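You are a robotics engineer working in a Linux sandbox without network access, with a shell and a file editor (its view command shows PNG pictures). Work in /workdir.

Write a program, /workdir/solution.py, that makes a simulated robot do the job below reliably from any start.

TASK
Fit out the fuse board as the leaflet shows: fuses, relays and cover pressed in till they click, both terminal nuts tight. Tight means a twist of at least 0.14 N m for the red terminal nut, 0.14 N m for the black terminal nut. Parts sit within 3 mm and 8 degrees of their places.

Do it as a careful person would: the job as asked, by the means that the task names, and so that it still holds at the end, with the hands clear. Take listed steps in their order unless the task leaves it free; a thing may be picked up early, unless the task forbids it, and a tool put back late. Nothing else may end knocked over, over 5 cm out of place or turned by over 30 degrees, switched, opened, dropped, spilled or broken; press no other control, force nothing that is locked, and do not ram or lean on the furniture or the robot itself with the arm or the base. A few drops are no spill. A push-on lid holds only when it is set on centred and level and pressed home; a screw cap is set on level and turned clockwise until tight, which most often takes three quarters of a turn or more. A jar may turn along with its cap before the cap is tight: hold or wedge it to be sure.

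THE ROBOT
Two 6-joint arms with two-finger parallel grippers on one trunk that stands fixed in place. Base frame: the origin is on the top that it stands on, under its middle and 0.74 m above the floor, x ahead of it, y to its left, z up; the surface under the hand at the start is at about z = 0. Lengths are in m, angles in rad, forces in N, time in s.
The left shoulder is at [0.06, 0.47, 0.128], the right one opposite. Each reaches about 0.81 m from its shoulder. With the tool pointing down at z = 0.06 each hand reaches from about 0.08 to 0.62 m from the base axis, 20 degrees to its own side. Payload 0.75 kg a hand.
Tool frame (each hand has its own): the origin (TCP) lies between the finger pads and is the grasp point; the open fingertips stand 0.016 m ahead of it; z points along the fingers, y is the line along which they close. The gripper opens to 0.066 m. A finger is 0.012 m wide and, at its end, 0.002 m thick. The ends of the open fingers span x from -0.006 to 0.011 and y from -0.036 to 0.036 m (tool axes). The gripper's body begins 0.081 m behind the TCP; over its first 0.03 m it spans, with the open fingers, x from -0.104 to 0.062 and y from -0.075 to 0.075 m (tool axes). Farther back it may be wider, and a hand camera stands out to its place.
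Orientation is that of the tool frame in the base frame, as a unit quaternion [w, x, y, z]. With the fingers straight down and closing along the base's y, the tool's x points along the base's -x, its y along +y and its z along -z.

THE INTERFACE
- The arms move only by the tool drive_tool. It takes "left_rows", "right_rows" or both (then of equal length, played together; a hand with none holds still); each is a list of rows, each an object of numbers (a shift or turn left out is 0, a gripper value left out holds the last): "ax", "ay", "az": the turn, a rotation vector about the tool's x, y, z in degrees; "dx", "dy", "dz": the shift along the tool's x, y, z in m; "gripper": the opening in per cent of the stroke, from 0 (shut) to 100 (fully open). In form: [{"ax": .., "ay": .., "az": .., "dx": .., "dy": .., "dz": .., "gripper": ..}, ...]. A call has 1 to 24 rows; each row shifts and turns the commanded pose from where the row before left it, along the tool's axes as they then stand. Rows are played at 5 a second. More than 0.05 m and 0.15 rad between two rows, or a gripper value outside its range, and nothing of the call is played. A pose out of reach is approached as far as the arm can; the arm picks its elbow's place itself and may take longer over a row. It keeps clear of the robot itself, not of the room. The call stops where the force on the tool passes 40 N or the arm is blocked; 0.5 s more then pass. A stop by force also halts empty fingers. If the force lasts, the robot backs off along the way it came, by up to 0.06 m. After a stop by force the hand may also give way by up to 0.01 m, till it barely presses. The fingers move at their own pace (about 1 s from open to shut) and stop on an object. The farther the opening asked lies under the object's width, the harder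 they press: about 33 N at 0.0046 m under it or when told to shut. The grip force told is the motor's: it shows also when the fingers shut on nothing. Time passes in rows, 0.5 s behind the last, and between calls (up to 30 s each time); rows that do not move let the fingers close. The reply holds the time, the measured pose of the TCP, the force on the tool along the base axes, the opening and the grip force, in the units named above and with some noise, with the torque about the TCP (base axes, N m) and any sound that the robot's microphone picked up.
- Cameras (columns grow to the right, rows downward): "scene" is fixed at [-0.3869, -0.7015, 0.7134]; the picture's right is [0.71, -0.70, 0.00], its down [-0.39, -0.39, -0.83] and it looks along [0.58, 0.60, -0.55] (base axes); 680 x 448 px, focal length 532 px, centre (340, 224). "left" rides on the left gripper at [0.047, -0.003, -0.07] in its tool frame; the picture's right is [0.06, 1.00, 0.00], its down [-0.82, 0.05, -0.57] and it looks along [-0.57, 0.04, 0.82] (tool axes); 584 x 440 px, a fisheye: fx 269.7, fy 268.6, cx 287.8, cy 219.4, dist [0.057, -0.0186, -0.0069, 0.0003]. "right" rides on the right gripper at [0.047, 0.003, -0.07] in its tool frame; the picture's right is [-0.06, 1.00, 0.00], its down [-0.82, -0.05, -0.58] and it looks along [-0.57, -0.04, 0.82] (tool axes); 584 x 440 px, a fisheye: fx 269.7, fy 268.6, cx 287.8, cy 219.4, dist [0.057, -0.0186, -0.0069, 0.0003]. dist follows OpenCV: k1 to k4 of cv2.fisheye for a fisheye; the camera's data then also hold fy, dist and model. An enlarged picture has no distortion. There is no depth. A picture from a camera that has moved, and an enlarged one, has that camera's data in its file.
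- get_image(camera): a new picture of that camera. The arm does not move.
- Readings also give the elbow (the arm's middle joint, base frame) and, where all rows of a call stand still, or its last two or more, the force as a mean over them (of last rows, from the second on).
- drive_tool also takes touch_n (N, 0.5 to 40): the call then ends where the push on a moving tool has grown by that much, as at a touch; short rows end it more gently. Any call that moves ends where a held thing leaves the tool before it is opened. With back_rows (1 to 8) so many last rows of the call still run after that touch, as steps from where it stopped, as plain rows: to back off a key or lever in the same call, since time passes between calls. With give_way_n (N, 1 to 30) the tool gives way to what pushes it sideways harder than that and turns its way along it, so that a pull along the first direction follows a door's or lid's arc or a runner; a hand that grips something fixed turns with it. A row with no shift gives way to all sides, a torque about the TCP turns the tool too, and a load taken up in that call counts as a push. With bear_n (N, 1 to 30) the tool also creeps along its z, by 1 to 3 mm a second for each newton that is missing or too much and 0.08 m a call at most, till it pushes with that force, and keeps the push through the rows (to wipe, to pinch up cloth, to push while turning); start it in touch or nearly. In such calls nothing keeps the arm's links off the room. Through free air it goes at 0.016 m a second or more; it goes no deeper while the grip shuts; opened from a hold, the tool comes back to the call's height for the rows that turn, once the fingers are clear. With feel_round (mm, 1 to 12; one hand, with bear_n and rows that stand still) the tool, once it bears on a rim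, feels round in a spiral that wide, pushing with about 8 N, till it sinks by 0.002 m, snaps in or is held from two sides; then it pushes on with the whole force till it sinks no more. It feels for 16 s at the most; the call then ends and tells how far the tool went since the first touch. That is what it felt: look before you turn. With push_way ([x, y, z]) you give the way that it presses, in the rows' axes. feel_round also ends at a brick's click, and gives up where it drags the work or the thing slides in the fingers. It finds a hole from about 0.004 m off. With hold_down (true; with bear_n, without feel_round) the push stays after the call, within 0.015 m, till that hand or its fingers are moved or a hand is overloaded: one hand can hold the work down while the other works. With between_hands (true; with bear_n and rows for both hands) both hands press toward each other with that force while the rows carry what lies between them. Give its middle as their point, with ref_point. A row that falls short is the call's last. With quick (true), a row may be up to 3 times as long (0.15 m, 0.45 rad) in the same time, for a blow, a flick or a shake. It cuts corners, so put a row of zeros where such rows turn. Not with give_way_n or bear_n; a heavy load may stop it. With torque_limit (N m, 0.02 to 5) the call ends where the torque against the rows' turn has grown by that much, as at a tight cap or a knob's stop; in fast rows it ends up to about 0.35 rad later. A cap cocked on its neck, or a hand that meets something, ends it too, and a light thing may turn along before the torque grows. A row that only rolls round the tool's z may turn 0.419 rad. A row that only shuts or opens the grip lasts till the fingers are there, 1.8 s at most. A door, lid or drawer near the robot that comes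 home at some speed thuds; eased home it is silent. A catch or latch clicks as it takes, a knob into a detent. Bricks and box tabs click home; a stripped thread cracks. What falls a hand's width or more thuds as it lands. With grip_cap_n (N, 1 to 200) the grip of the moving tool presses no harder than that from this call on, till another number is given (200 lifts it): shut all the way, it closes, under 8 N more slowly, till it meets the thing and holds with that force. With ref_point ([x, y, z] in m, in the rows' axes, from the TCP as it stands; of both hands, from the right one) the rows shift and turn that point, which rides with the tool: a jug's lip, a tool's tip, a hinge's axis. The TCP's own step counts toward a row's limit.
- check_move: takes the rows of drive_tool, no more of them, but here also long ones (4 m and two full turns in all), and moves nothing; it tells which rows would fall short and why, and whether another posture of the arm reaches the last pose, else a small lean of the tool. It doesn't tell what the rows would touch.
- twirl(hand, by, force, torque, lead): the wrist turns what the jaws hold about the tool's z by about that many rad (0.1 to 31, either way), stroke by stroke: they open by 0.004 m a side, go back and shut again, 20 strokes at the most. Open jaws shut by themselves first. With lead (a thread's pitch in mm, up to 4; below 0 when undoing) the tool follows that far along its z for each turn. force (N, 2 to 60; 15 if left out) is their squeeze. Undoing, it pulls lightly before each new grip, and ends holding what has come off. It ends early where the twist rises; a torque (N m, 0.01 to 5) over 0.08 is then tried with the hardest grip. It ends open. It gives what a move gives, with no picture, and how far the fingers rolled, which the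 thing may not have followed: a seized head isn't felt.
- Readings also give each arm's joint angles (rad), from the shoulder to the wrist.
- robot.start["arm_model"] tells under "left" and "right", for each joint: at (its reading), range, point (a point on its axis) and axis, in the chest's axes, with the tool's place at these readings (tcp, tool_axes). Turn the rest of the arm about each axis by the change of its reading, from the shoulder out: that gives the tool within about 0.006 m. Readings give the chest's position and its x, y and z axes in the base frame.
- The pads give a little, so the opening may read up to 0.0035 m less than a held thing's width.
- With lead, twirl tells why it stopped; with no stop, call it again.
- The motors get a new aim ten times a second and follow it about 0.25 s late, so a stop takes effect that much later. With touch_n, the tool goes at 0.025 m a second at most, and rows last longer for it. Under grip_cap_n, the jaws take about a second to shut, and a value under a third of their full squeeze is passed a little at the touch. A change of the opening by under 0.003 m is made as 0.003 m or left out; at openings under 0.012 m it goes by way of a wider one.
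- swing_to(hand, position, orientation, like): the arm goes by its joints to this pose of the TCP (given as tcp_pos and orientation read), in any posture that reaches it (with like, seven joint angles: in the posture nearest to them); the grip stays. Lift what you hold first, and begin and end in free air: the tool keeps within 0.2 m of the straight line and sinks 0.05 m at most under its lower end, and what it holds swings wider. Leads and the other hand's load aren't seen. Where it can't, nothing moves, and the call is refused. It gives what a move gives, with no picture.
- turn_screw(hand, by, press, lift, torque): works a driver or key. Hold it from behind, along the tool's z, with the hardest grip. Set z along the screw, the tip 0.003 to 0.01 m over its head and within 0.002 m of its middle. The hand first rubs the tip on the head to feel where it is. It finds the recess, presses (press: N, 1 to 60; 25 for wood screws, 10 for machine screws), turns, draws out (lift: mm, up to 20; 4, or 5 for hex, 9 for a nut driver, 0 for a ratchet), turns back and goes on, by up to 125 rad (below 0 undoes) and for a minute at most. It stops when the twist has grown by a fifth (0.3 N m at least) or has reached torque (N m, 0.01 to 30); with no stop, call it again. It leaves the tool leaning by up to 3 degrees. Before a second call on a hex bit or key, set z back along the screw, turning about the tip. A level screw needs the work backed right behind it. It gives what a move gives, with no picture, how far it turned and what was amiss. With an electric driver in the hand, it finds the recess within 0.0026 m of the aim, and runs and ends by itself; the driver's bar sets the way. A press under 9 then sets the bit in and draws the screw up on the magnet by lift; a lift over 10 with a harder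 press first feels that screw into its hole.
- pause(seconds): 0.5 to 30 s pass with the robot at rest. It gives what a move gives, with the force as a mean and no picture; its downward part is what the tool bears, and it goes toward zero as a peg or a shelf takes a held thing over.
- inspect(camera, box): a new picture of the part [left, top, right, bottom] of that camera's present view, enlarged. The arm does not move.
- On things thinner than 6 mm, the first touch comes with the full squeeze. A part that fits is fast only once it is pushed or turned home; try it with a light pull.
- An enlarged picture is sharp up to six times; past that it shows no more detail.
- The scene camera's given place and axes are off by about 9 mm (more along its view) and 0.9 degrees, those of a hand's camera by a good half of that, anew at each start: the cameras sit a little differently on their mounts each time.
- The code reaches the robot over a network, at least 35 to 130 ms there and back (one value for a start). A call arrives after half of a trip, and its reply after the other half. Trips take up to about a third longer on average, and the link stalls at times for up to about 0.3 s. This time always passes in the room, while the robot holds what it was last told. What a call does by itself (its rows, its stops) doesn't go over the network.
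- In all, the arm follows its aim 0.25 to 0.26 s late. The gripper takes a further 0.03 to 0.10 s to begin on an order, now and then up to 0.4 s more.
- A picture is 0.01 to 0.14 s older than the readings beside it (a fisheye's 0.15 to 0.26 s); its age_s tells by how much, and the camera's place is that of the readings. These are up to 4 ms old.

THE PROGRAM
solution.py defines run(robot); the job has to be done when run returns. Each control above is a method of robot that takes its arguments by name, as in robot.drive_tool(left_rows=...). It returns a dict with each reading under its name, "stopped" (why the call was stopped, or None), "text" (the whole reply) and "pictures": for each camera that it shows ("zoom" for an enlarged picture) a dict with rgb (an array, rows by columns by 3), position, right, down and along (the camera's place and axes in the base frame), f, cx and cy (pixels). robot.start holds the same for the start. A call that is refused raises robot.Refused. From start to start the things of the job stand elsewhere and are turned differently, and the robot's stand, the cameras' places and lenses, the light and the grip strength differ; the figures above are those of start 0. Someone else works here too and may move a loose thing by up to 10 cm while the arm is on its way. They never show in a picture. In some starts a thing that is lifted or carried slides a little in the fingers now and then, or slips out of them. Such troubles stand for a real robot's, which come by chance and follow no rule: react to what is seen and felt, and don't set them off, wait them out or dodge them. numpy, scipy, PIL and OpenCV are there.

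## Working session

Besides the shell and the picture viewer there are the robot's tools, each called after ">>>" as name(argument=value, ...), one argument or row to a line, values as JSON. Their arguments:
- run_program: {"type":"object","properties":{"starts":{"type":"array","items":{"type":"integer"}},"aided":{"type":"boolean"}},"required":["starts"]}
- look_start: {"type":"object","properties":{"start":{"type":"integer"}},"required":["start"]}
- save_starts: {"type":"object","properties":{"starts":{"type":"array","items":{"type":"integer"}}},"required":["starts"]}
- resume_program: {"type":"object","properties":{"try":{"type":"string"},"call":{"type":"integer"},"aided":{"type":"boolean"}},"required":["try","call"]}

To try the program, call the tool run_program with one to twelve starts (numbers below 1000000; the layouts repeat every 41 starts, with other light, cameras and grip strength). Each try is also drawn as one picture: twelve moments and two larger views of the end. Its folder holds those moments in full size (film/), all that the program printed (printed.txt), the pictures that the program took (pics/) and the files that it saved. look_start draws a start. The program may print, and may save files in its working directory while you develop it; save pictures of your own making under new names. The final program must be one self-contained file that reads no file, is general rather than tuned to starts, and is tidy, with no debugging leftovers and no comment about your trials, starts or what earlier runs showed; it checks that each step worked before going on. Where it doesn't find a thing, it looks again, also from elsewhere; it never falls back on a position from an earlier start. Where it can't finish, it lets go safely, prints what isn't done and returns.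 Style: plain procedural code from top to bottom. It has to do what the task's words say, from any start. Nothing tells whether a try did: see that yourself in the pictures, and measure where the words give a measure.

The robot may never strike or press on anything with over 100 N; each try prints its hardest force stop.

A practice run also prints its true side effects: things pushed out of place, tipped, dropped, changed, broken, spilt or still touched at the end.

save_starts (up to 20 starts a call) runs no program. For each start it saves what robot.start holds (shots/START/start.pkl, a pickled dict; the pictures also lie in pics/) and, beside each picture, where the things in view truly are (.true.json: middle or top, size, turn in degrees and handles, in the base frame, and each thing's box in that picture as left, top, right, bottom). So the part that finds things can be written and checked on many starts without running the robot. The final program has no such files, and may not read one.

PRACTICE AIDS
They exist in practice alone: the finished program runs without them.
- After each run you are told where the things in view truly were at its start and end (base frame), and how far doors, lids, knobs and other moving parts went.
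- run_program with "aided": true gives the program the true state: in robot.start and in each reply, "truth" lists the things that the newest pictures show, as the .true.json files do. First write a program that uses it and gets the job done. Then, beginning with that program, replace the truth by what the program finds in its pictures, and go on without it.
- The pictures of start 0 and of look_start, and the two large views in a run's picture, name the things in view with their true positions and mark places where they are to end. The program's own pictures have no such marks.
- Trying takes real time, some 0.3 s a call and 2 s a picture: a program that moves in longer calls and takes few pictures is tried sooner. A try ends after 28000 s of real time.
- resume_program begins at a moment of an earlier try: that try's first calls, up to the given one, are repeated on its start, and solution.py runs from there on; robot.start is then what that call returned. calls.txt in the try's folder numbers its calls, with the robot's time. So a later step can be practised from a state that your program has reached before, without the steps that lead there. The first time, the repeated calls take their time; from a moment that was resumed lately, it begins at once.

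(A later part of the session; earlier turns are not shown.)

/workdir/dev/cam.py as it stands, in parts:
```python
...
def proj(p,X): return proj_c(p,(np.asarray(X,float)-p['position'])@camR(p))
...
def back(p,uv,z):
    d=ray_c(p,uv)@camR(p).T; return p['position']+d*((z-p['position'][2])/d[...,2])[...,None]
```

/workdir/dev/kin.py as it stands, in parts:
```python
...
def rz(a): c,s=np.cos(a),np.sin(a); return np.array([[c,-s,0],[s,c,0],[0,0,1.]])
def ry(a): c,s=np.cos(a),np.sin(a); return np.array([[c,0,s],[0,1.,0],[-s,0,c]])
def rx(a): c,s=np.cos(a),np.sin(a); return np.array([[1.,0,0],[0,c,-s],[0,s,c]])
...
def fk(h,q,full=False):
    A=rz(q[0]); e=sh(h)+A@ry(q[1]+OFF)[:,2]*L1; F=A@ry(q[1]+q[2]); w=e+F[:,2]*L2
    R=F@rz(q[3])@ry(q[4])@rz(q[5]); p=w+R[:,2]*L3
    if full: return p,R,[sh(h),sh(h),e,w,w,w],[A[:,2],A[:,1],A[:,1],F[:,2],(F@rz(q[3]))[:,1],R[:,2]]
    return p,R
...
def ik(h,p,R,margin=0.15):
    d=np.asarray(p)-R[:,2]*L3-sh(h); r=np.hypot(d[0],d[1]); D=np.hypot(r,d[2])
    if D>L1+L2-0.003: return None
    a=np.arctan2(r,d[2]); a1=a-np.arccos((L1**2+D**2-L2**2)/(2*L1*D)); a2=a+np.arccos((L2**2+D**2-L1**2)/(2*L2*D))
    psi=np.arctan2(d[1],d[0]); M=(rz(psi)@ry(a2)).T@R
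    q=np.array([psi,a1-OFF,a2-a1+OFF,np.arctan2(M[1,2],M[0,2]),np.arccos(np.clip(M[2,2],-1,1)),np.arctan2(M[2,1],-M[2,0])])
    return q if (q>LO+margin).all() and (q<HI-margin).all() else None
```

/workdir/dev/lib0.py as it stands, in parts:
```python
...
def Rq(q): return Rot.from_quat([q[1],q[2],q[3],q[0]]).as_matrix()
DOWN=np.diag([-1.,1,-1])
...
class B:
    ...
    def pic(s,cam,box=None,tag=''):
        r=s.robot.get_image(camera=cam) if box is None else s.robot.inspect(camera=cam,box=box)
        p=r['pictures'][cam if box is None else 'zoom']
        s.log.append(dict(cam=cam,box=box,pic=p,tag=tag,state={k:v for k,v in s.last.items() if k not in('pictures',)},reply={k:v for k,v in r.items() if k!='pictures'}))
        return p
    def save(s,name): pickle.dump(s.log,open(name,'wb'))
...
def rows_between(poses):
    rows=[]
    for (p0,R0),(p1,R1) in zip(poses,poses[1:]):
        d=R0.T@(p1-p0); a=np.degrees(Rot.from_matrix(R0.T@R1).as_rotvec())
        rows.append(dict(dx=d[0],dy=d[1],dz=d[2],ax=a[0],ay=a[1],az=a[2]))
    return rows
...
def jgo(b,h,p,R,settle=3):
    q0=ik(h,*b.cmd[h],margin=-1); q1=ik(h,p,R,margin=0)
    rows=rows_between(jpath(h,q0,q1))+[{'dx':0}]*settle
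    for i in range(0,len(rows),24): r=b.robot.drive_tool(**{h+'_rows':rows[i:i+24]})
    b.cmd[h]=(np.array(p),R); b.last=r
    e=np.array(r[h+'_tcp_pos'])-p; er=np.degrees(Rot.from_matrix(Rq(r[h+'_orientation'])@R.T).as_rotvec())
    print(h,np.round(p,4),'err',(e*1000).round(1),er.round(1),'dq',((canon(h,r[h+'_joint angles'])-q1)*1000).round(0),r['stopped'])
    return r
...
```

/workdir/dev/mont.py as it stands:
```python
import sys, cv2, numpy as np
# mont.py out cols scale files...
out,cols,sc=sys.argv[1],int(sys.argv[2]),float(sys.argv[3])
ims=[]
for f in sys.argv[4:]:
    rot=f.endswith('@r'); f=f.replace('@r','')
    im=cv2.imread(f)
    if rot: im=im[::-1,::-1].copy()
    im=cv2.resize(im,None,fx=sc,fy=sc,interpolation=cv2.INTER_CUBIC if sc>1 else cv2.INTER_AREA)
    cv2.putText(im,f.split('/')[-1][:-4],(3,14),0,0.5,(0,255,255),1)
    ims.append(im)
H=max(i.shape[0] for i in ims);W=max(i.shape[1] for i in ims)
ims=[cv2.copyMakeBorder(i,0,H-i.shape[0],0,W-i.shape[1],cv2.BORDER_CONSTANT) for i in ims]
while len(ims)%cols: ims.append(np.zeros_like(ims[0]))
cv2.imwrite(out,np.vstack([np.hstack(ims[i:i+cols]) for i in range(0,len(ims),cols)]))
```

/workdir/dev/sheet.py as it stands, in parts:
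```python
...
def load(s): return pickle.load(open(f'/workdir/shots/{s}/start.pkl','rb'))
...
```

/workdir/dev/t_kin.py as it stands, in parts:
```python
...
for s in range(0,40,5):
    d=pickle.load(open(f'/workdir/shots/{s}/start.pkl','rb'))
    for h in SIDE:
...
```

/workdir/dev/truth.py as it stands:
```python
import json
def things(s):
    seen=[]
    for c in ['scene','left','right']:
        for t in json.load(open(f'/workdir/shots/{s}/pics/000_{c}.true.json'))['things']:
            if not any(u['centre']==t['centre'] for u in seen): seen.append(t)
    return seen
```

```bash
cd /workdir; cat >> dev/kin.py <<'E'
def Jac(h,q):
    p,R,pts,ax=fk(h,q,True); return np.array([np.r_[np.cross(a,p-c),a] for c,a in zip(pts,ax)]).T
E
cat > solution.py <<'E'
import sys,os; sys.path.insert(0,'/workdir/dev')
from lib0 import *
def run(robot):
    b=B(robot); log=[]
    K=np.array([43,265,227,10.4,37,10.4])
    jgo(b,'right',np.array([0.3,-0.15,0.2]),rz(np.pi/2)@ry(-0.7)@DOWN)
    jgo(b,'left',np.array([0.3,0.03,0.2]),DOWN)
    b.pic('right'); b.pic('right',[188,20,388,260])
    jgo(b,'left',np.array([0.3,0.03,0.2]),rz(-np.pi/2)@DOWN)
    b.pic('right',[188,20,388,260])
    jgo(b,'right',np.array([0.3,-0.25,0.2]),DOWN)
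    h='left'; R=rx(-0.7)@rz(np.pi/2)@DOWN
    jgo(b,h,np.array([0.27,0.2,0.15]),R)
    robot.drive_tool(left_rows=[{'gripper':0}])
    b.pic('left')
    p=np.array([0.24,0.02,0.008])
    jgo(b,h,p+[0,0,0.1],R); jgo(b,h,p+[0,0,0.03],R); jgo(b,h,p,R)
    q0=ik(h,p,R,0); cur=[q0]; J=Jac(h,q0)
    for F in ([0,0,-3,0,0,0],[0,0,-8,0,0,0],[0,0,-14,0,0,0],[0,0,-20,0,0,0],[5,0,-20,0,0,0],[-5,0,-20,0,0,0],[0,5,-20,0,0,0],[0,-5,-20,0,0,0],[0,0,-26,0,0,0],[0,0,-20,0,0,0],[0,0,-10,0,0,0],[0,0,0,0,0,0]):
        q=q0+J.T@np.array(F,float)/K
        r=robot.drive_tool(left_rows=rows_between([fk(h,cur[0]+(q-cur[0])*t) for t in np.linspace(0,1,5)])+[{'dx':0}]*4); cur[0]=q
        qm=ik(h,r['left_tcp_pos'],Rq(r['left_orientation']),-1); W=np.r_[r['left_wrist_force'],r['left_wrist_torque']]
        print(F[:3],((np.array(r['left_tcp_pos'])-p)*1000).round(1),np.degrees(Rot.from_matrix(Rq(r['left_orientation'])@R.T).as_rotvec()).round(1),W,'e',((q-qm)*1000).round(0),'tau',(-Jac(h,qm).T@W).round(2),r['stopped'])
    jgo(b,h,p+[0,0,0.1],R)
    robot.drive_tool(left_rows=[{'gripper':100}])
    jgo(b,h,np.array([0.2,0.14,0.1]),rz(-np.pi/2)@ry(0.6)@DOWN); b.pic('left'); b.pic('left',[188,60,388,260])
    jgo(b,h,np.array([0.3,0.3,0.12]),DOWN);
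    jgo(b,h,np.array([0.32,0.32,0.045]),rz(-0.5)@ry(-0.6)@DOWN); b.pic('left'); b.pic('left',[208,80,368,240])
    jgo(b,h,np.array([0.3,0.3,0.15]),DOWN);
    b.save('geo2.pkl')
E
```

```text
(no output)
```

>>> run_program(
  starts=[0],
)

```text
start 0: the program ran to its end; ended at 71 s after 37 calls; force stops 1, the hardest at 45 N; side effects: none; picture: runs/010_start0/film.png
truly, at the start (base frame, m): blue fuse middle [0.366, 0.113, 0.008], turned -178.0 degrees; red fuse middle [0.143, -0.002, 0.005], turned -120.0 degrees; orange fuse middle [0.166, -0.263, 0.005], turned -105.0 degrees; yellow fuse middle [0.162, 0.211, 0.005], turned -135.0 degrees; green fuse middle [0.415, 0.232, 0.005], turned 1.0 degrees; yellow fuse middle [0.198, 0.082, 0.005], turned -116.0 degrees; orange fuse middle [0.439, 0.12, 0.005], turned -178.0 degrees; black relay middle [0.369, 0.293, 0.018], turned -99.0 degrees; cream relay middle [0.349, 0.052, 0.018], turned -180.0 degrees; red terminal nut middle [0.084, -0.206, 0.008], turned -155.0 degrees; black terminal nut middle [0.412, -0.084, 0.008], turned 159.0 degrees; fuse cover middle [0.309, -0.437, 0.033], turned -60.0 degrees; leaflet middle [0.59, -0.038, 0.133], turned -95.0 degrees
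truly, at the end (base frame, m): blue fuse middle [0.366, 0.113, 0.008], turned -178.0 degrees; red fuse middle [0.143, -0.002, 0.005], turned -120.0 degrees; orange fuse middle [0.166, -0.263, 0.005], turned -105.0 degrees; yellow fuse middle [0.162, 0.211, 0.005], turned -135.0 degrees; green fuse middle [0.415, 0.232, 0.005], turned 1.0 degrees; yellow fuse middle [0.198, 0.082, 0.005], turned -116.0 degrees; orange fuse middle [0.439, 0.12, 0.005], turned -178.0 degrees; black relay middle [0.369, 0.293, 0.018], turned -99.0 degrees; cream relay middle [0.349, 0.052, 0.018], turned -180.0 degrees; red terminal nut middle [0.084, -0.206, 0.008], turned -155.0 degrees; black terminal nut middle [0.412, -0.084, 0.008], turned 159.0 degrees; fuse cover middle [0.309, -0.437, 0.033], turned -60.0 degrees; leaflet middle [0.59, -0.038, 0.133], turned -95.0 degrees
 5.10e+00  2.29e+01  4.00e-02 -2.00e-02  4.00e-02] e [  7.  50.  20.  15.  -3. -10.] tau [ 0.59 10.52  5.29  0.75 -0.74  0.02] None
[0, 0, -14] [-0.6 -6.7 18.8] [-1.3 -3.7 -3.2] [-3.20e+00  2.50e+00  2.79e+01  6.00e-02 -1.00e-01 -2.00e-02] e [12. 61. 32. -6. -2. -0.] tau [ 1.03 13.2   7.81  0.98 -0.58 -0.08] None
[0, 0, -20] [-1.1 -6.3 18.1] [-1.  -4.2 -3.8] [-5.1   5.2  35.7   0.26 -0.47  0.19] e [13. 71. 41.  8. -4. -4.] tau [ 1.21 16.64  9.16  1.03 -0.49 -0.17] None
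[5, 0, -20] [-4.1 -6.  18.2] [-1.2 -4.1 -4.5] [-0.6   2.5   1.9   0.02  0.15 -0.22] e [ 67.  73.  31.  21. -37. -26.] tau [ 0.05  0.58 -0.37 -0.11 -0.37 -0.07] stopped in row 4 (left hand): the force on the tool passed its limit at 45 N (the readings are from after the stop); the commanded pose is now the measured one
[-5, 0, -20] [-57.  -18.4  16.7] [ -0.8  -3.1 -11.9] [ 0.9  -0.4   0.5  -0.02 -0.11  0.14] e [ 63.  76.  37.  -6. -14.  -7.] tau [-0.51  0.37  0.48  0.07  0.36  0.03] None
[0, 5, -20] [-20.8  -6.7  14.5] [-0.1 -4.1 -8. ] [ 0.9  -1.3   0.4  -0.02  0.22 -0.13] e [ 63.  75.  40.  -9. -31.  -0.] tau [-0.07  0.28  0.62  0.13 -0.05  0.04] None
[0, -5, -20] [-39.6 -15.6  16.9] [-1.1 -2.6 -8.2] [-0.1   2.2  -1.2  -0.01  0.21 -0.1 ] e [ 64.  72.  25.  -5. -21.  -3.] tau [-0.16 -0.87 -1.21 -0.1  -0.27  0.06] None
[0, 0, -26] [-31.4 -10.   12. ] [-0.1 -4.2 -9.2] [-0.2  -0.1   2.9   0.05 -0.03 -0.08] e [ 66.  79.  38.  13. -24. -22.] tau [ 0.19  1.36  0.9   0.04 -0.07 -0.08] None
[0, 0, -20] [-31.3 -10.4  12.5] [-0.2 -3.5 -8.3] [-0.7   2.2  -1.9  -0.04  0.06  0.04] e [ 66.  69.  29.  -5. -21.  -8.] tau [-0.04 -1.15 -1.44 -0.12 -0.18  0.07] None
[0, 0, -10] [-29.4 -17.2  20.6] [-2.  -2.3 -6.7] [ 0.4  -0.6  -4.1   0.02 -0.01 -0.05] e [ 64.  54.  28.   5. -24. -17.] tau [-0.05 -1.94 -1.1  -0.21  0.09 -0.04] None
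[0, 0, 0] [-28.5 -23.7  36.9] [-4.4 -1.5 -5.2] [ 1.4  -2.5  -2.3   0.05 -0.07  0.  ] e [ 64.  59.  22.   7. -28. -19.] tau [-0.28 -0.91  0.2  -0.05  0.36 -0.05] None
left [0.24  0.02  0.108] err [-30.3 -13.9  36.9] [-4.5 -1.5 -5.1] dq [-57. -64. -12. -50.  19.  61.] None
left [0.2  0.14 0.1 ] err [-16.9 -14.5  33.6] [-5.7 -2.1 -4.3] dq [-63. -81. -23.  13.  -4.  10.] None
left [0.3  0.3  0.12] err [ -5.6 -24.9  20.2] [-5.6 -1.4 -5.3] dq [-33. -36. -31. -73.  -7.  85.] None
left [0.32  0.32  0.045] err [ -2.4 -36.1  21.8] [-6.1 -1.4 -5.3] dq [ -48.  -23.  -36. -695.    1.  679.] None
left [0.3  0.3  0.15] err [ -6.1 -20.2  22.7] [-5.8 -2.2 -5.2] dq [-25. -51. -23. -68. -15.  84.] None
```

```bash
cd /workdir; P=runs/010_start0/pics; python3 dev/mont.py view/a.png 4 0.85 $(ls $P/*.png | tail -n +4)
```

```text
(no output)
```

View /workdir/view/a.png

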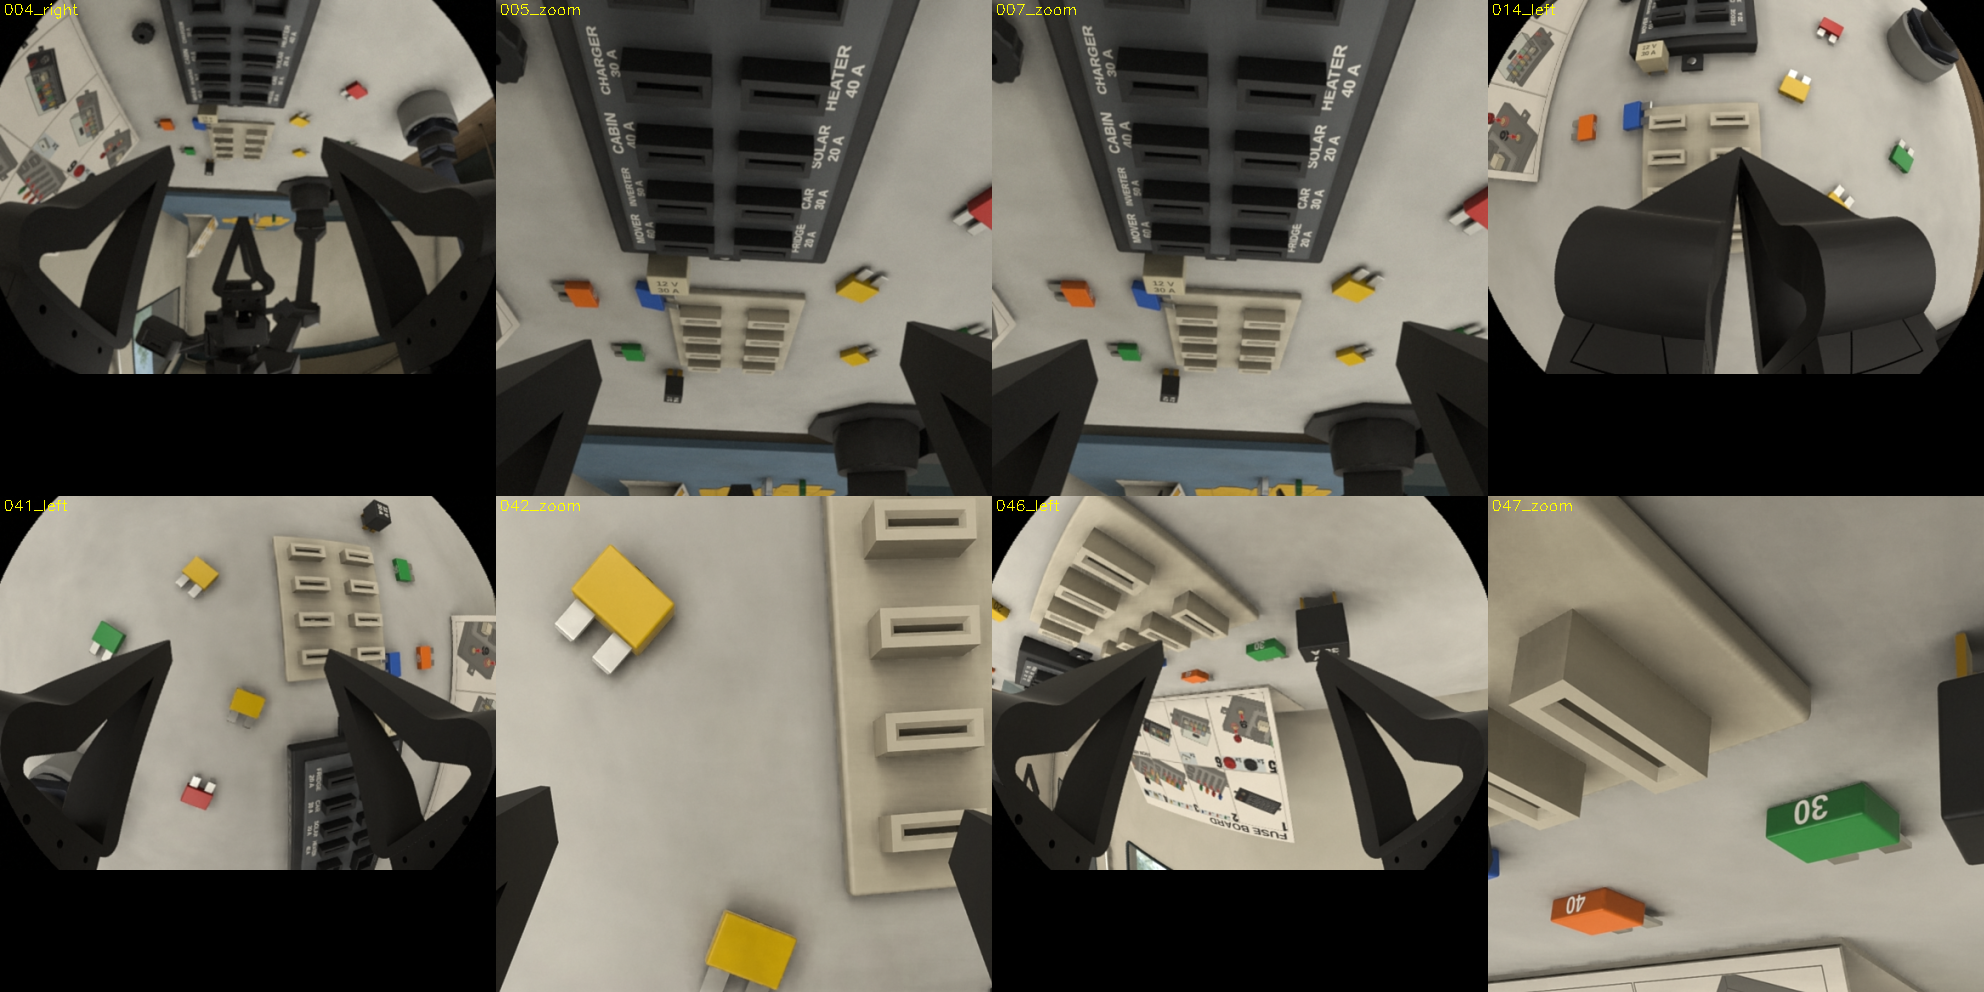

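```bash
cd /workdir; cat > solution.py <<'E'
import sys,os; sys.path.insert(0,'/workdir/dev')
from lib0 import *
np.set_printoptions(precision=2,suppress=True,linewidth=200)
def run(robot):
    b=B(robot); log=[]
    K=np.array([100,265,227,60,60,60])
    jgo(b,'right',np.array([0.3,-0.15,0.2]),rz(np.pi/2)@ry(-0.7)@DOWN)
    jgo(b,'left',np.array([0.3,0.03,0.15]),DOWN)
    b.pic('right',[200,210,380,420])
    jgo(b,'left',np.array([0.3,0.03,0.15]),rz(-np.pi/2)@DOWN)
    b.pic('right',[200,210,380,420])
    jgo(b,'left',np.array([0.3,0.3,0.2]),DOWN)
    h='right'; R=rz(0.5)@rx(-0.55)@rz(np.pi/2)@DOWN
    robot.drive_tool(right_rows=[{'gripper':0}])
    p=np.array([0.16,-0.12,0.012])
    jgo(b,h,p+[0,0,0.1],R); jgo(b,h,p+[0,0,0.03],R); jgo(b,h,p,R)
    q0=ik(h,p,R,0); cur=[q0]; J=Jac(h,q0); print(q0)
    for F in ([0,0,-3],[0,0,-8],[0,0,-14],[0,0,-20],[6,0,-20],[-6,0,-20],[0,6,-20],[0,-6,-20],[0,0,-20],[0,0,-14],[0,0,-8],[0,0,0]):
        q=q0+J.T@np.array(F+[0,0,0],float)/K
        r=robot.drive_tool(right_rows=rows_between([fk(h,cur[0]+(q-cur[0])*t) for t in np.linspace(0,1,5)])+[{'dx':0}]*4); cur[0]=q
        qm=ik(h,r[h+'_tcp_pos'],Rq(r[h+'_orientation']),-1); W=np.r_[r[h+'_wrist_force'],r[h+'_wrist_torque']]
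        print(F[:3],((np.array(r[h+'_tcp_pos'])-p)*1000).round(1),np.degrees(Rot.from_matrix(Rq(r[h+'_orientation'])@R.T).as_rotvec()).round(1),W[:3],'e',((q-qm)*1000).round(0),'tau',(-Jac(h,qm).T@W).round(2),r['stopped'] or '')
    jgo(b,h,p+[0,0,0.1],R)
    b.save('geo2.pkl')
E
```

```text
(no output)
```

>>> run_program(
  starts=[0],
)

```text
start 0: the program ran to its end; ended at 49 s after 23 calls; force stops 0; side effects: none; picture: runs/011_start0/film.png
truly, at the start (base frame, m): blue fuse middle [0.366, 0.113, 0.008], turned -178.0 degrees; red fuse middle [0.143, -0.002, 0.005], turned -120.0 degrees; orange fuse middle [0.166, -0.263, 0.005], turned -105.0 degrees; yellow fuse middle [0.162, 0.211, 0.005], turned -135.0 degrees; green fuse middle [0.415, 0.232, 0.005], turned 1.0 degrees; yellow fuse middle [0.198, 0.082, 0.005], turned -116.0 degrees; orange fuse middle [0.439, 0.12, 0.005], turned -178.0 degrees; black relay middle [0.369, 0.293, 0.018], turned -99.0 degrees; cream relay middle [0.349, 0.052, 0.018], turned -180.0 degrees; red terminal nut middle [0.084, -0.206, 0.008], turned -155.0 degrees; black terminal nut middle [0.412, -0.084, 0.008], turned 159.0 degrees; fuse cover middle [0.309, -0.437, 0.033], turned -60.0 degrees; leaflet middle [0.59, -0.038, 0.133], turned -95.0 degrees
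truly, at the end (base frame, m): blue fuse middle [0.366, 0.113, 0.008], turned -178.0 degrees; red fuse middle [0.143, -0.002, 0.005], turned -120.0 degrees; orange fuse middle [0.166, -0.263, 0.005], turned -105.0 degrees; yellow fuse middle [0.162, 0.211, 0.005], turned -135.0 degrees; green fuse middle [0.415, 0.232, 0.005], turned 1.0 degrees; yellow fuse middle [0.198, 0.082, 0.005], turned -116.0 degrees; orange fuse middle [0.439, 0.12, 0.005], turned -178.0 degrees; black relay middle [0.369, 0.293, 0.018], turned -99.0 degrees; cream relay middle [0.349, 0.052, 0.018], turned -180.0 degrees; red terminal nut middle [0.084, -0.206, 0.008], turned -155.0 degrees; black terminal nut middle [0.412, -0.084, 0.008], turned 159.0 degrees; fuse cover middle [0.309, -0.437, 0.033], turned -60.0 degrees; leaflet middle [0.59, -0.038, 0.133], turned -95.0 degrees
right [ 0.3  -0.15  0.2 ] err [ 1.1  0.3 -2.1] [-0.5  0.   0.2] dq [ 1. 10. -7. -8.  3.  2.] None
left [0.3  0.03 0.15] err [ 0.8 -0.5  5.5] [-0.3 -0.2  0. ] dq [  1.  -1. -15.  -2.   9.   1.] None
left [0.3  0.03 0.15] err [1.1 0.1 0.5] [ 0.  -0.2  0.2] dq [ 1.  3. -5.  2.  2. -0.] None
left [0.3 0.3 0.2] err [-0.6 -2.5 -2. ] [ 0.   0.3 -0.1] dq [-7.  8. -0. -3. -2. -4.] None
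right [ 0.16 -0.12  0.11] err [ 1.5 -1.5  0. ] [-0.  -0.6  0.1] dq [ 1. -0.  6. -9. -2.  2.] None
right [ 0.16 -0.12  0.04] err [1.9 1.  3.2] [ 0.3 -0.6  0. ] dq [  1.  -3.  -5. -10.   5.   4.] None
right [ 0.16 -0.12  0.01] err [2.2 0.6 4.1] [ 0.3 -0.6  0. ] dq [ -1.  -6.  -3. -10.   5.   2.] None
[ 1.46  0.52  1.68 -0.31  1.42 -0.49]
[0, 0, -3] [2.1 0.1 1.9] [ 0.2 -0.7  0. ] [ 0.3 -0.5  2.7] e [-0.  8.  1. 14. -5. -8.] tau [ 0.23  0.68  0.04  0.13 -0.57  0.02] 
[0, 0, -8] [ 1.8 -0.2  1.2] [ 0.2 -0.6  0. ] [-2.6 -2.3 11.7] e [  0.  14.   3.  15. -11.  -6.] tau [-0.68  3.88  0.94  0.12 -1.54 -0.02] 
[0, 0, -14] [ 1.8 -0.1  1.2] [ 0.  -0.8 -0. ] [-1.3 -3.1 20.9] e [ -1.  21.   9.  23. -23.  -9.] tau [-0.07  6.91  1.96  0.75 -2.73 -0.  ] 
[0, 0, -20] [ 1.8 -0.1  1.1] [ 0.  -0.8  0. ] [-2.4 -2.2 27.9] e [ -1.  29.  13.  28. -32.  -8.] tau [-0.5   9.43  3.25  0.93 -3.33 -0.05] 
[6, 0, -20] [ 1.8 -0.2  1.1] [ 0.  -0.9  0.3] [-6.4 -0.8 27.4] e [-24.  29.  10.  12. -31.  -8.] tau [-1.99  9.29  3.44  0.09 -3.13 -0.04] 
[-6, 0, -20] [ 1.7 -0.1  1.1] [ 0.1 -0.8  0.2] [ 3.3  0.8 28.9] e [ 19.  30.  12.  48. -29.  -8.] tau [ 0.96 10.11  4.58  2.52 -2.91  0.03] 
[0, 6, -20] [ 1.8 -0.2  1.1] [ 0.2 -0.7  0.2] [ -4.1 -10.5  32.9] e [  5.  28.   1.  26. -46.  -7.] tau [-0.29  9.93  0.82  0.89 -5.59  0.01] 
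[0, -6, -20] [ 1.8 -0.2  1.1] [ 0.2 -0.7  0.2] [-0.9  2.1 25.7] e [ -7.  33.  19.  29. -11.  -7.] tau [-0.57  9.57  4.88  1.24 -1.89 -0.03] 
[0, 0, -20] [ 1.8 -0.2  1.1] [ 0.2 -0.7  0.3] [-2.4 -5.3 27. ] e [ -1.  31.   9.  28. -28.  -4.] tau [-0.34  8.96  2.26  0.92 -3.54  0.03] 
[0, 0, -14] [ 1.8 -0.1  1.1] [-0.1 -0.7  0.1] [-1.4 -7.7 20.1] e [ -1.  20.  10.  23. -24.  -6.] tau [ 0.18  6.38  0.54  0.76 -3.17  0.04] 
[0, 0, -8] [ 1.8 -0.1  1.2] [-0.3 -0.7  0.2] [-1.7 -5.6 14.3] e [ -1.  10.   8.  19. -18.  -4.] tau [-0.07  4.54  0.33  0.38 -2.27  0.  ] 
[0, 0, 0] [ 1.8 -0.1  1.3] [-0.3 -0.7  0.2] [-1.2 -2.5  2.6] e [-1. -1.  2. 12. -6. -4.] tau [-0.21  0.79 -0.34 -0.09 -0.54 -0.02] 
right [ 0.16 -0.12  0.11] err [ 2.5 -2.9 -9. ] [-1.1 -0.8 -0. ] dq [  1.  17.  16. -14. -11.  11.] None
```

```bash
cd /workdir; sed -n 6,12p runs/011_start0/printed.txt; P=runs/011_start0/pics; python3 dev/mont.py view/a.png 2 1 $(ls $P/*.png | tail -n +4)
```

```text
right [ 0.16 -0.12  0.04] err [1.9 1.  3.2] [ 0.3 -0.6  0. ] dq [  1.  -3.  -5. -10.   5.   4.] None
right [ 0.16 -0.12  0.01] err [2.2 0.6 4.1] [ 0.3 -0.6  0. ] dq [ -1.  -6.  -3. -10.   5.   2.] None
[ 1.46  0.52  1.68 -0.31  1.42 -0.49]
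[0, 0, -3] [2.1 0.1 1.9] [ 0.2 -0.7  0. ] [ 0.3 -0.5  2.7] e [-0.  8.  1. 14. -5. -8.] tau [ 0.23  0.68  0.04  0.13 -0.57  0.02] 
[0, 0, -8] [ 1.8 -0.2  1.2] [ 0.2 -0.6  0. ] [-2.6 -2.3 11.7] e [  0.  14.   3.  15. -11.  -6.] tau [-0.68  3.88  0.94  0.12 -1.54 -0.02] 
[0, 0, -14] [ 1.8 -0.1  1.2] [ 0.  -0.8 -0. ] [-1.3 -3.1 20.9] e [ -1.  21.   9.  23. -23.  -9.] tau [-0.07  6.91  1.96  0.75 -2.73 -0.  ] 
[0, 0, -20] [ 1.8 -0.1  1.1] [ 0.  -0.8  0. ] [-2.4 -2.2 27.9] e [ -1.  29.  13.  28. -32.  -8.] tau [-0.5   9.43  3.25  0.93 -3.33 -0.05] 
```

View /workdir/view/a.png

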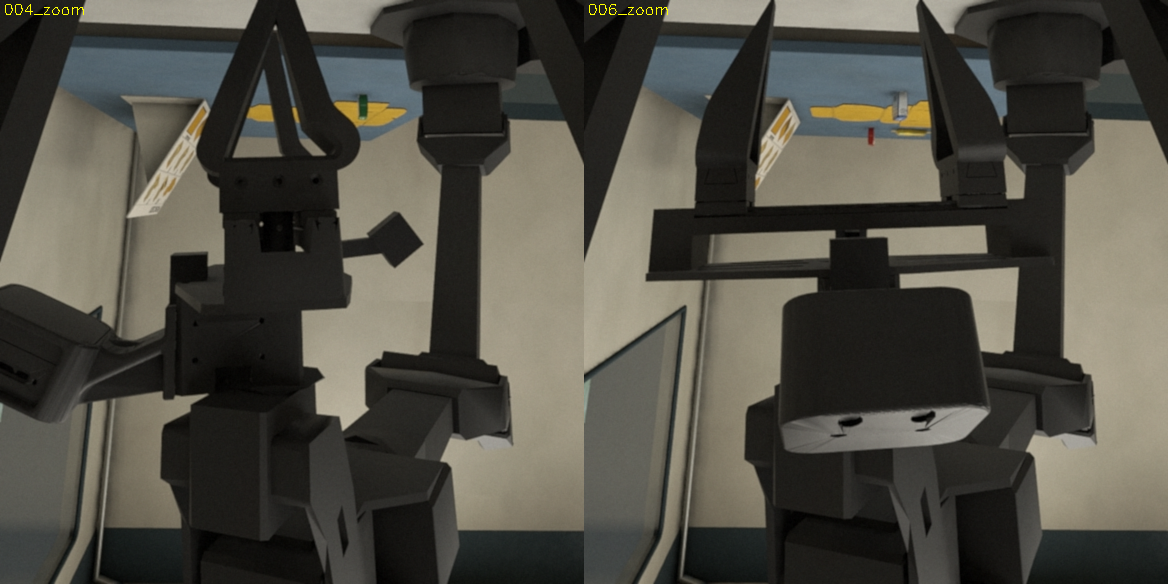

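```bash
cd /workdir
cat > dev/leaf.py <<'E'
from cam import *
from truth import things
from kin import rz
out=[]
for s in range(40):
    d=pickle.load(open(f'/workdir/shots/{s}/start.pkl','rb')); L=[t for t in things(s) if t['name']=='leaflet'][0]
    R=rz(np.radians(L['yaw'])); a,b=np.meshgrid(np.linspace(-.23,.23,330),np.linspace(.31,-.01,230))
    P=np.stack([a,-0.0965+b*0.451,b*0.892],-1)@R.T+[*L['centre'][:2],0]
    best=None
    for c in ('scene','left','right'):
        p=d['pictures'][c]; uv=proj(p,P).astype(np.float32); im=cv2.remap(p['rgb'],uv[...,0],uv[...,1],cv2.INTER_CUBIC)
        sc=(im[20:120,90:250].mean(2)>75).mean()*np.linalg.norm(uv[60,200]-uv[60,100])**0.3
        if best is None or sc>best[0]: best=(sc,im)
    im=best[1][15:125,80:255,::-1].copy(); im=cv2.resize(im,None,fx=1.4,fy=1.4,interpolation=cv2.INTER_CUBIC); cv2.putText(im,str(s),(2,150),0,.6,(255,0,0),2); out.append(im)
cv2.imwrite('/workdir/view/a.png',np.vstack([np.hstack(out[i:i+8]) for i in range(0,40,8)]))
E
cd dev; python3 leaf.py
```

```text
Traceback (most recent call last):
  File "/workdir/dev/leaf.py", line 6, in <module>
    d=pickle.load(open(f'/workdir/shots/{s}/start.pkl','rb')); L=[t for t in things(s) if t['name']=='leaflet'][0]
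                                                                 ~~~~~~~~~~~~~~~~~~~~~~~~~~~~~~~~~~~~~~~~~~~~~~^^^
IndexError: list index out of range
```

View /workdir/view/a.png

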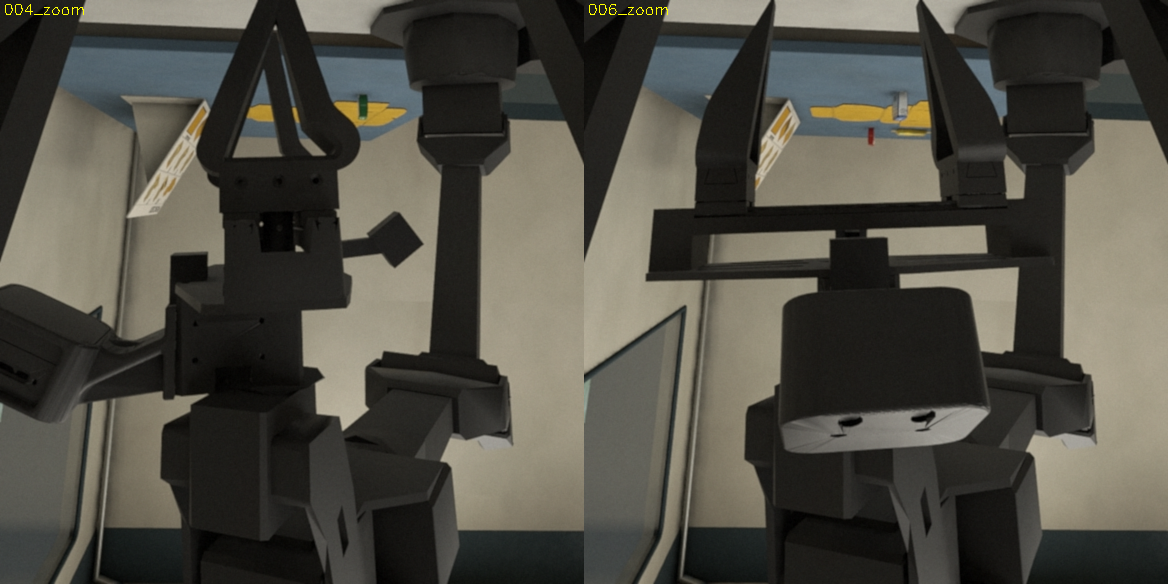

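```bash
cd /workdir && ls -la . dev runs | head -100
```

```text
.:
total 40
drwxr-xr-x  8 agent agent 4096 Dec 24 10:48 .
drwxr-xr-x 22 root  root  4096 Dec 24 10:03 ..
drwxr-xr-x  3 agent agent 4096 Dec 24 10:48 dev
drwxr-xr-x  2 agent agent 4096 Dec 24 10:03 pics
drwxr-xr-x 13 agent agent 4096 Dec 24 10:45 runs
drwxr-xr-x 42 agent agent 4096 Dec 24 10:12 shots
-rw-r--r--  1 agent agent 1465 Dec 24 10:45 solution.py
drwxr-xr-x  3 agent agent 4096 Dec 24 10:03 start0
drwxr-xr-x  2 agent agent 4096 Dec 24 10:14 view

dev:
total 256036
drwxr-xr-x 3 agent agent      4096 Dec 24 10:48 .
drwxr-xr-x 8 agent agent      4096 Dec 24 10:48 ..
-rw-r--r-- 1 agent agent  23993436 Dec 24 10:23 V.pkl
-rw-r--r-- 1 agent agent  23993670 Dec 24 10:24 V2.pkl
-rw-r--r-- 1 agent agent  95953297 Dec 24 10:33 V4.pkl
-rw-r--r-- 1 agent agent 118144942 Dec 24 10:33 V5.pkl
drwxr-xr-x 2 agent agent      4096 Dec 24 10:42 __pycache__
-rw-r--r-- 1 agent agent      1876 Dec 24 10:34 aerr.py
-rw-r--r-- 1 agent agent      7308 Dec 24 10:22 bcal.py
-rw-r--r-- 1 agent agent      4230 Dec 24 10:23 bcal2.py
-rw-r--r-- 1 agent agent      1356 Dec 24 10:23 bcal3.py
-rw-r--r-- 1 agent agent      3174 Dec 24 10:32 bcal4.py
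-rw-r--r-- 1 agent agent      1272 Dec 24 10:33 bcal5.py
-rw-r--r-- 1 agent agent      1292 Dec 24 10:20 cam.py
-rw-r--r-- 1 agent agent      1063 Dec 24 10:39 fr.py
-rw-r--r-- 1 agent agent      1500 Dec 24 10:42 kin.py
-rw-r--r-- 1 agent agent       962 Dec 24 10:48 leaf.py
-rw-r--r-- 1 agent agent      3076 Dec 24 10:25 lib0.py
-rw-r--r-- 1 agent agent       737 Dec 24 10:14 mont.py
-rw-r--r-- 1 agent agent       511 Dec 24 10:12 sheet.py
-rw-r--r-- 1 agent agent       601 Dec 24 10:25 t_kin.py
-rw-r--r-- 1 agent agent       263 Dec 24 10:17 truth.py

runs:
total 52
drwxr-xr-x 13 agent agent 4096 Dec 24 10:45 .
drwxr-xr-x  8 agent agent 4096 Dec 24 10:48 ..
drwxr-xr-x  3 agent agent 4096 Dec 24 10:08 002_start1
drwxr-xr-x  4 agent agent 4096 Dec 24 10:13 004_start0
drwxr-xr-x  4 agent agent 4096 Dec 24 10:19 005_start0
drwxr-xr-x  4 agent agent 4096 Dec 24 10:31 006_start0
drwxr-xr-x  4 agent agent 4096 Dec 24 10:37 007_start0
drwxr-xr-x  4 agent agent 4096 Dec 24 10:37 007_start3
drwxr-xr-x  4 agent agent 4096 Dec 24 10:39 008_start0
drwxr-xr-x  4 agent agent 4096 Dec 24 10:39 008_start3
drwxr-xr-x  4 agent agent 4096 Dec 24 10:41 009_start0
drwxr-xr-x  4 agent agent 4096 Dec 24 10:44 010_start0
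drwxr-xr-x  4 agent agent 4096 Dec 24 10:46 011_start0
```

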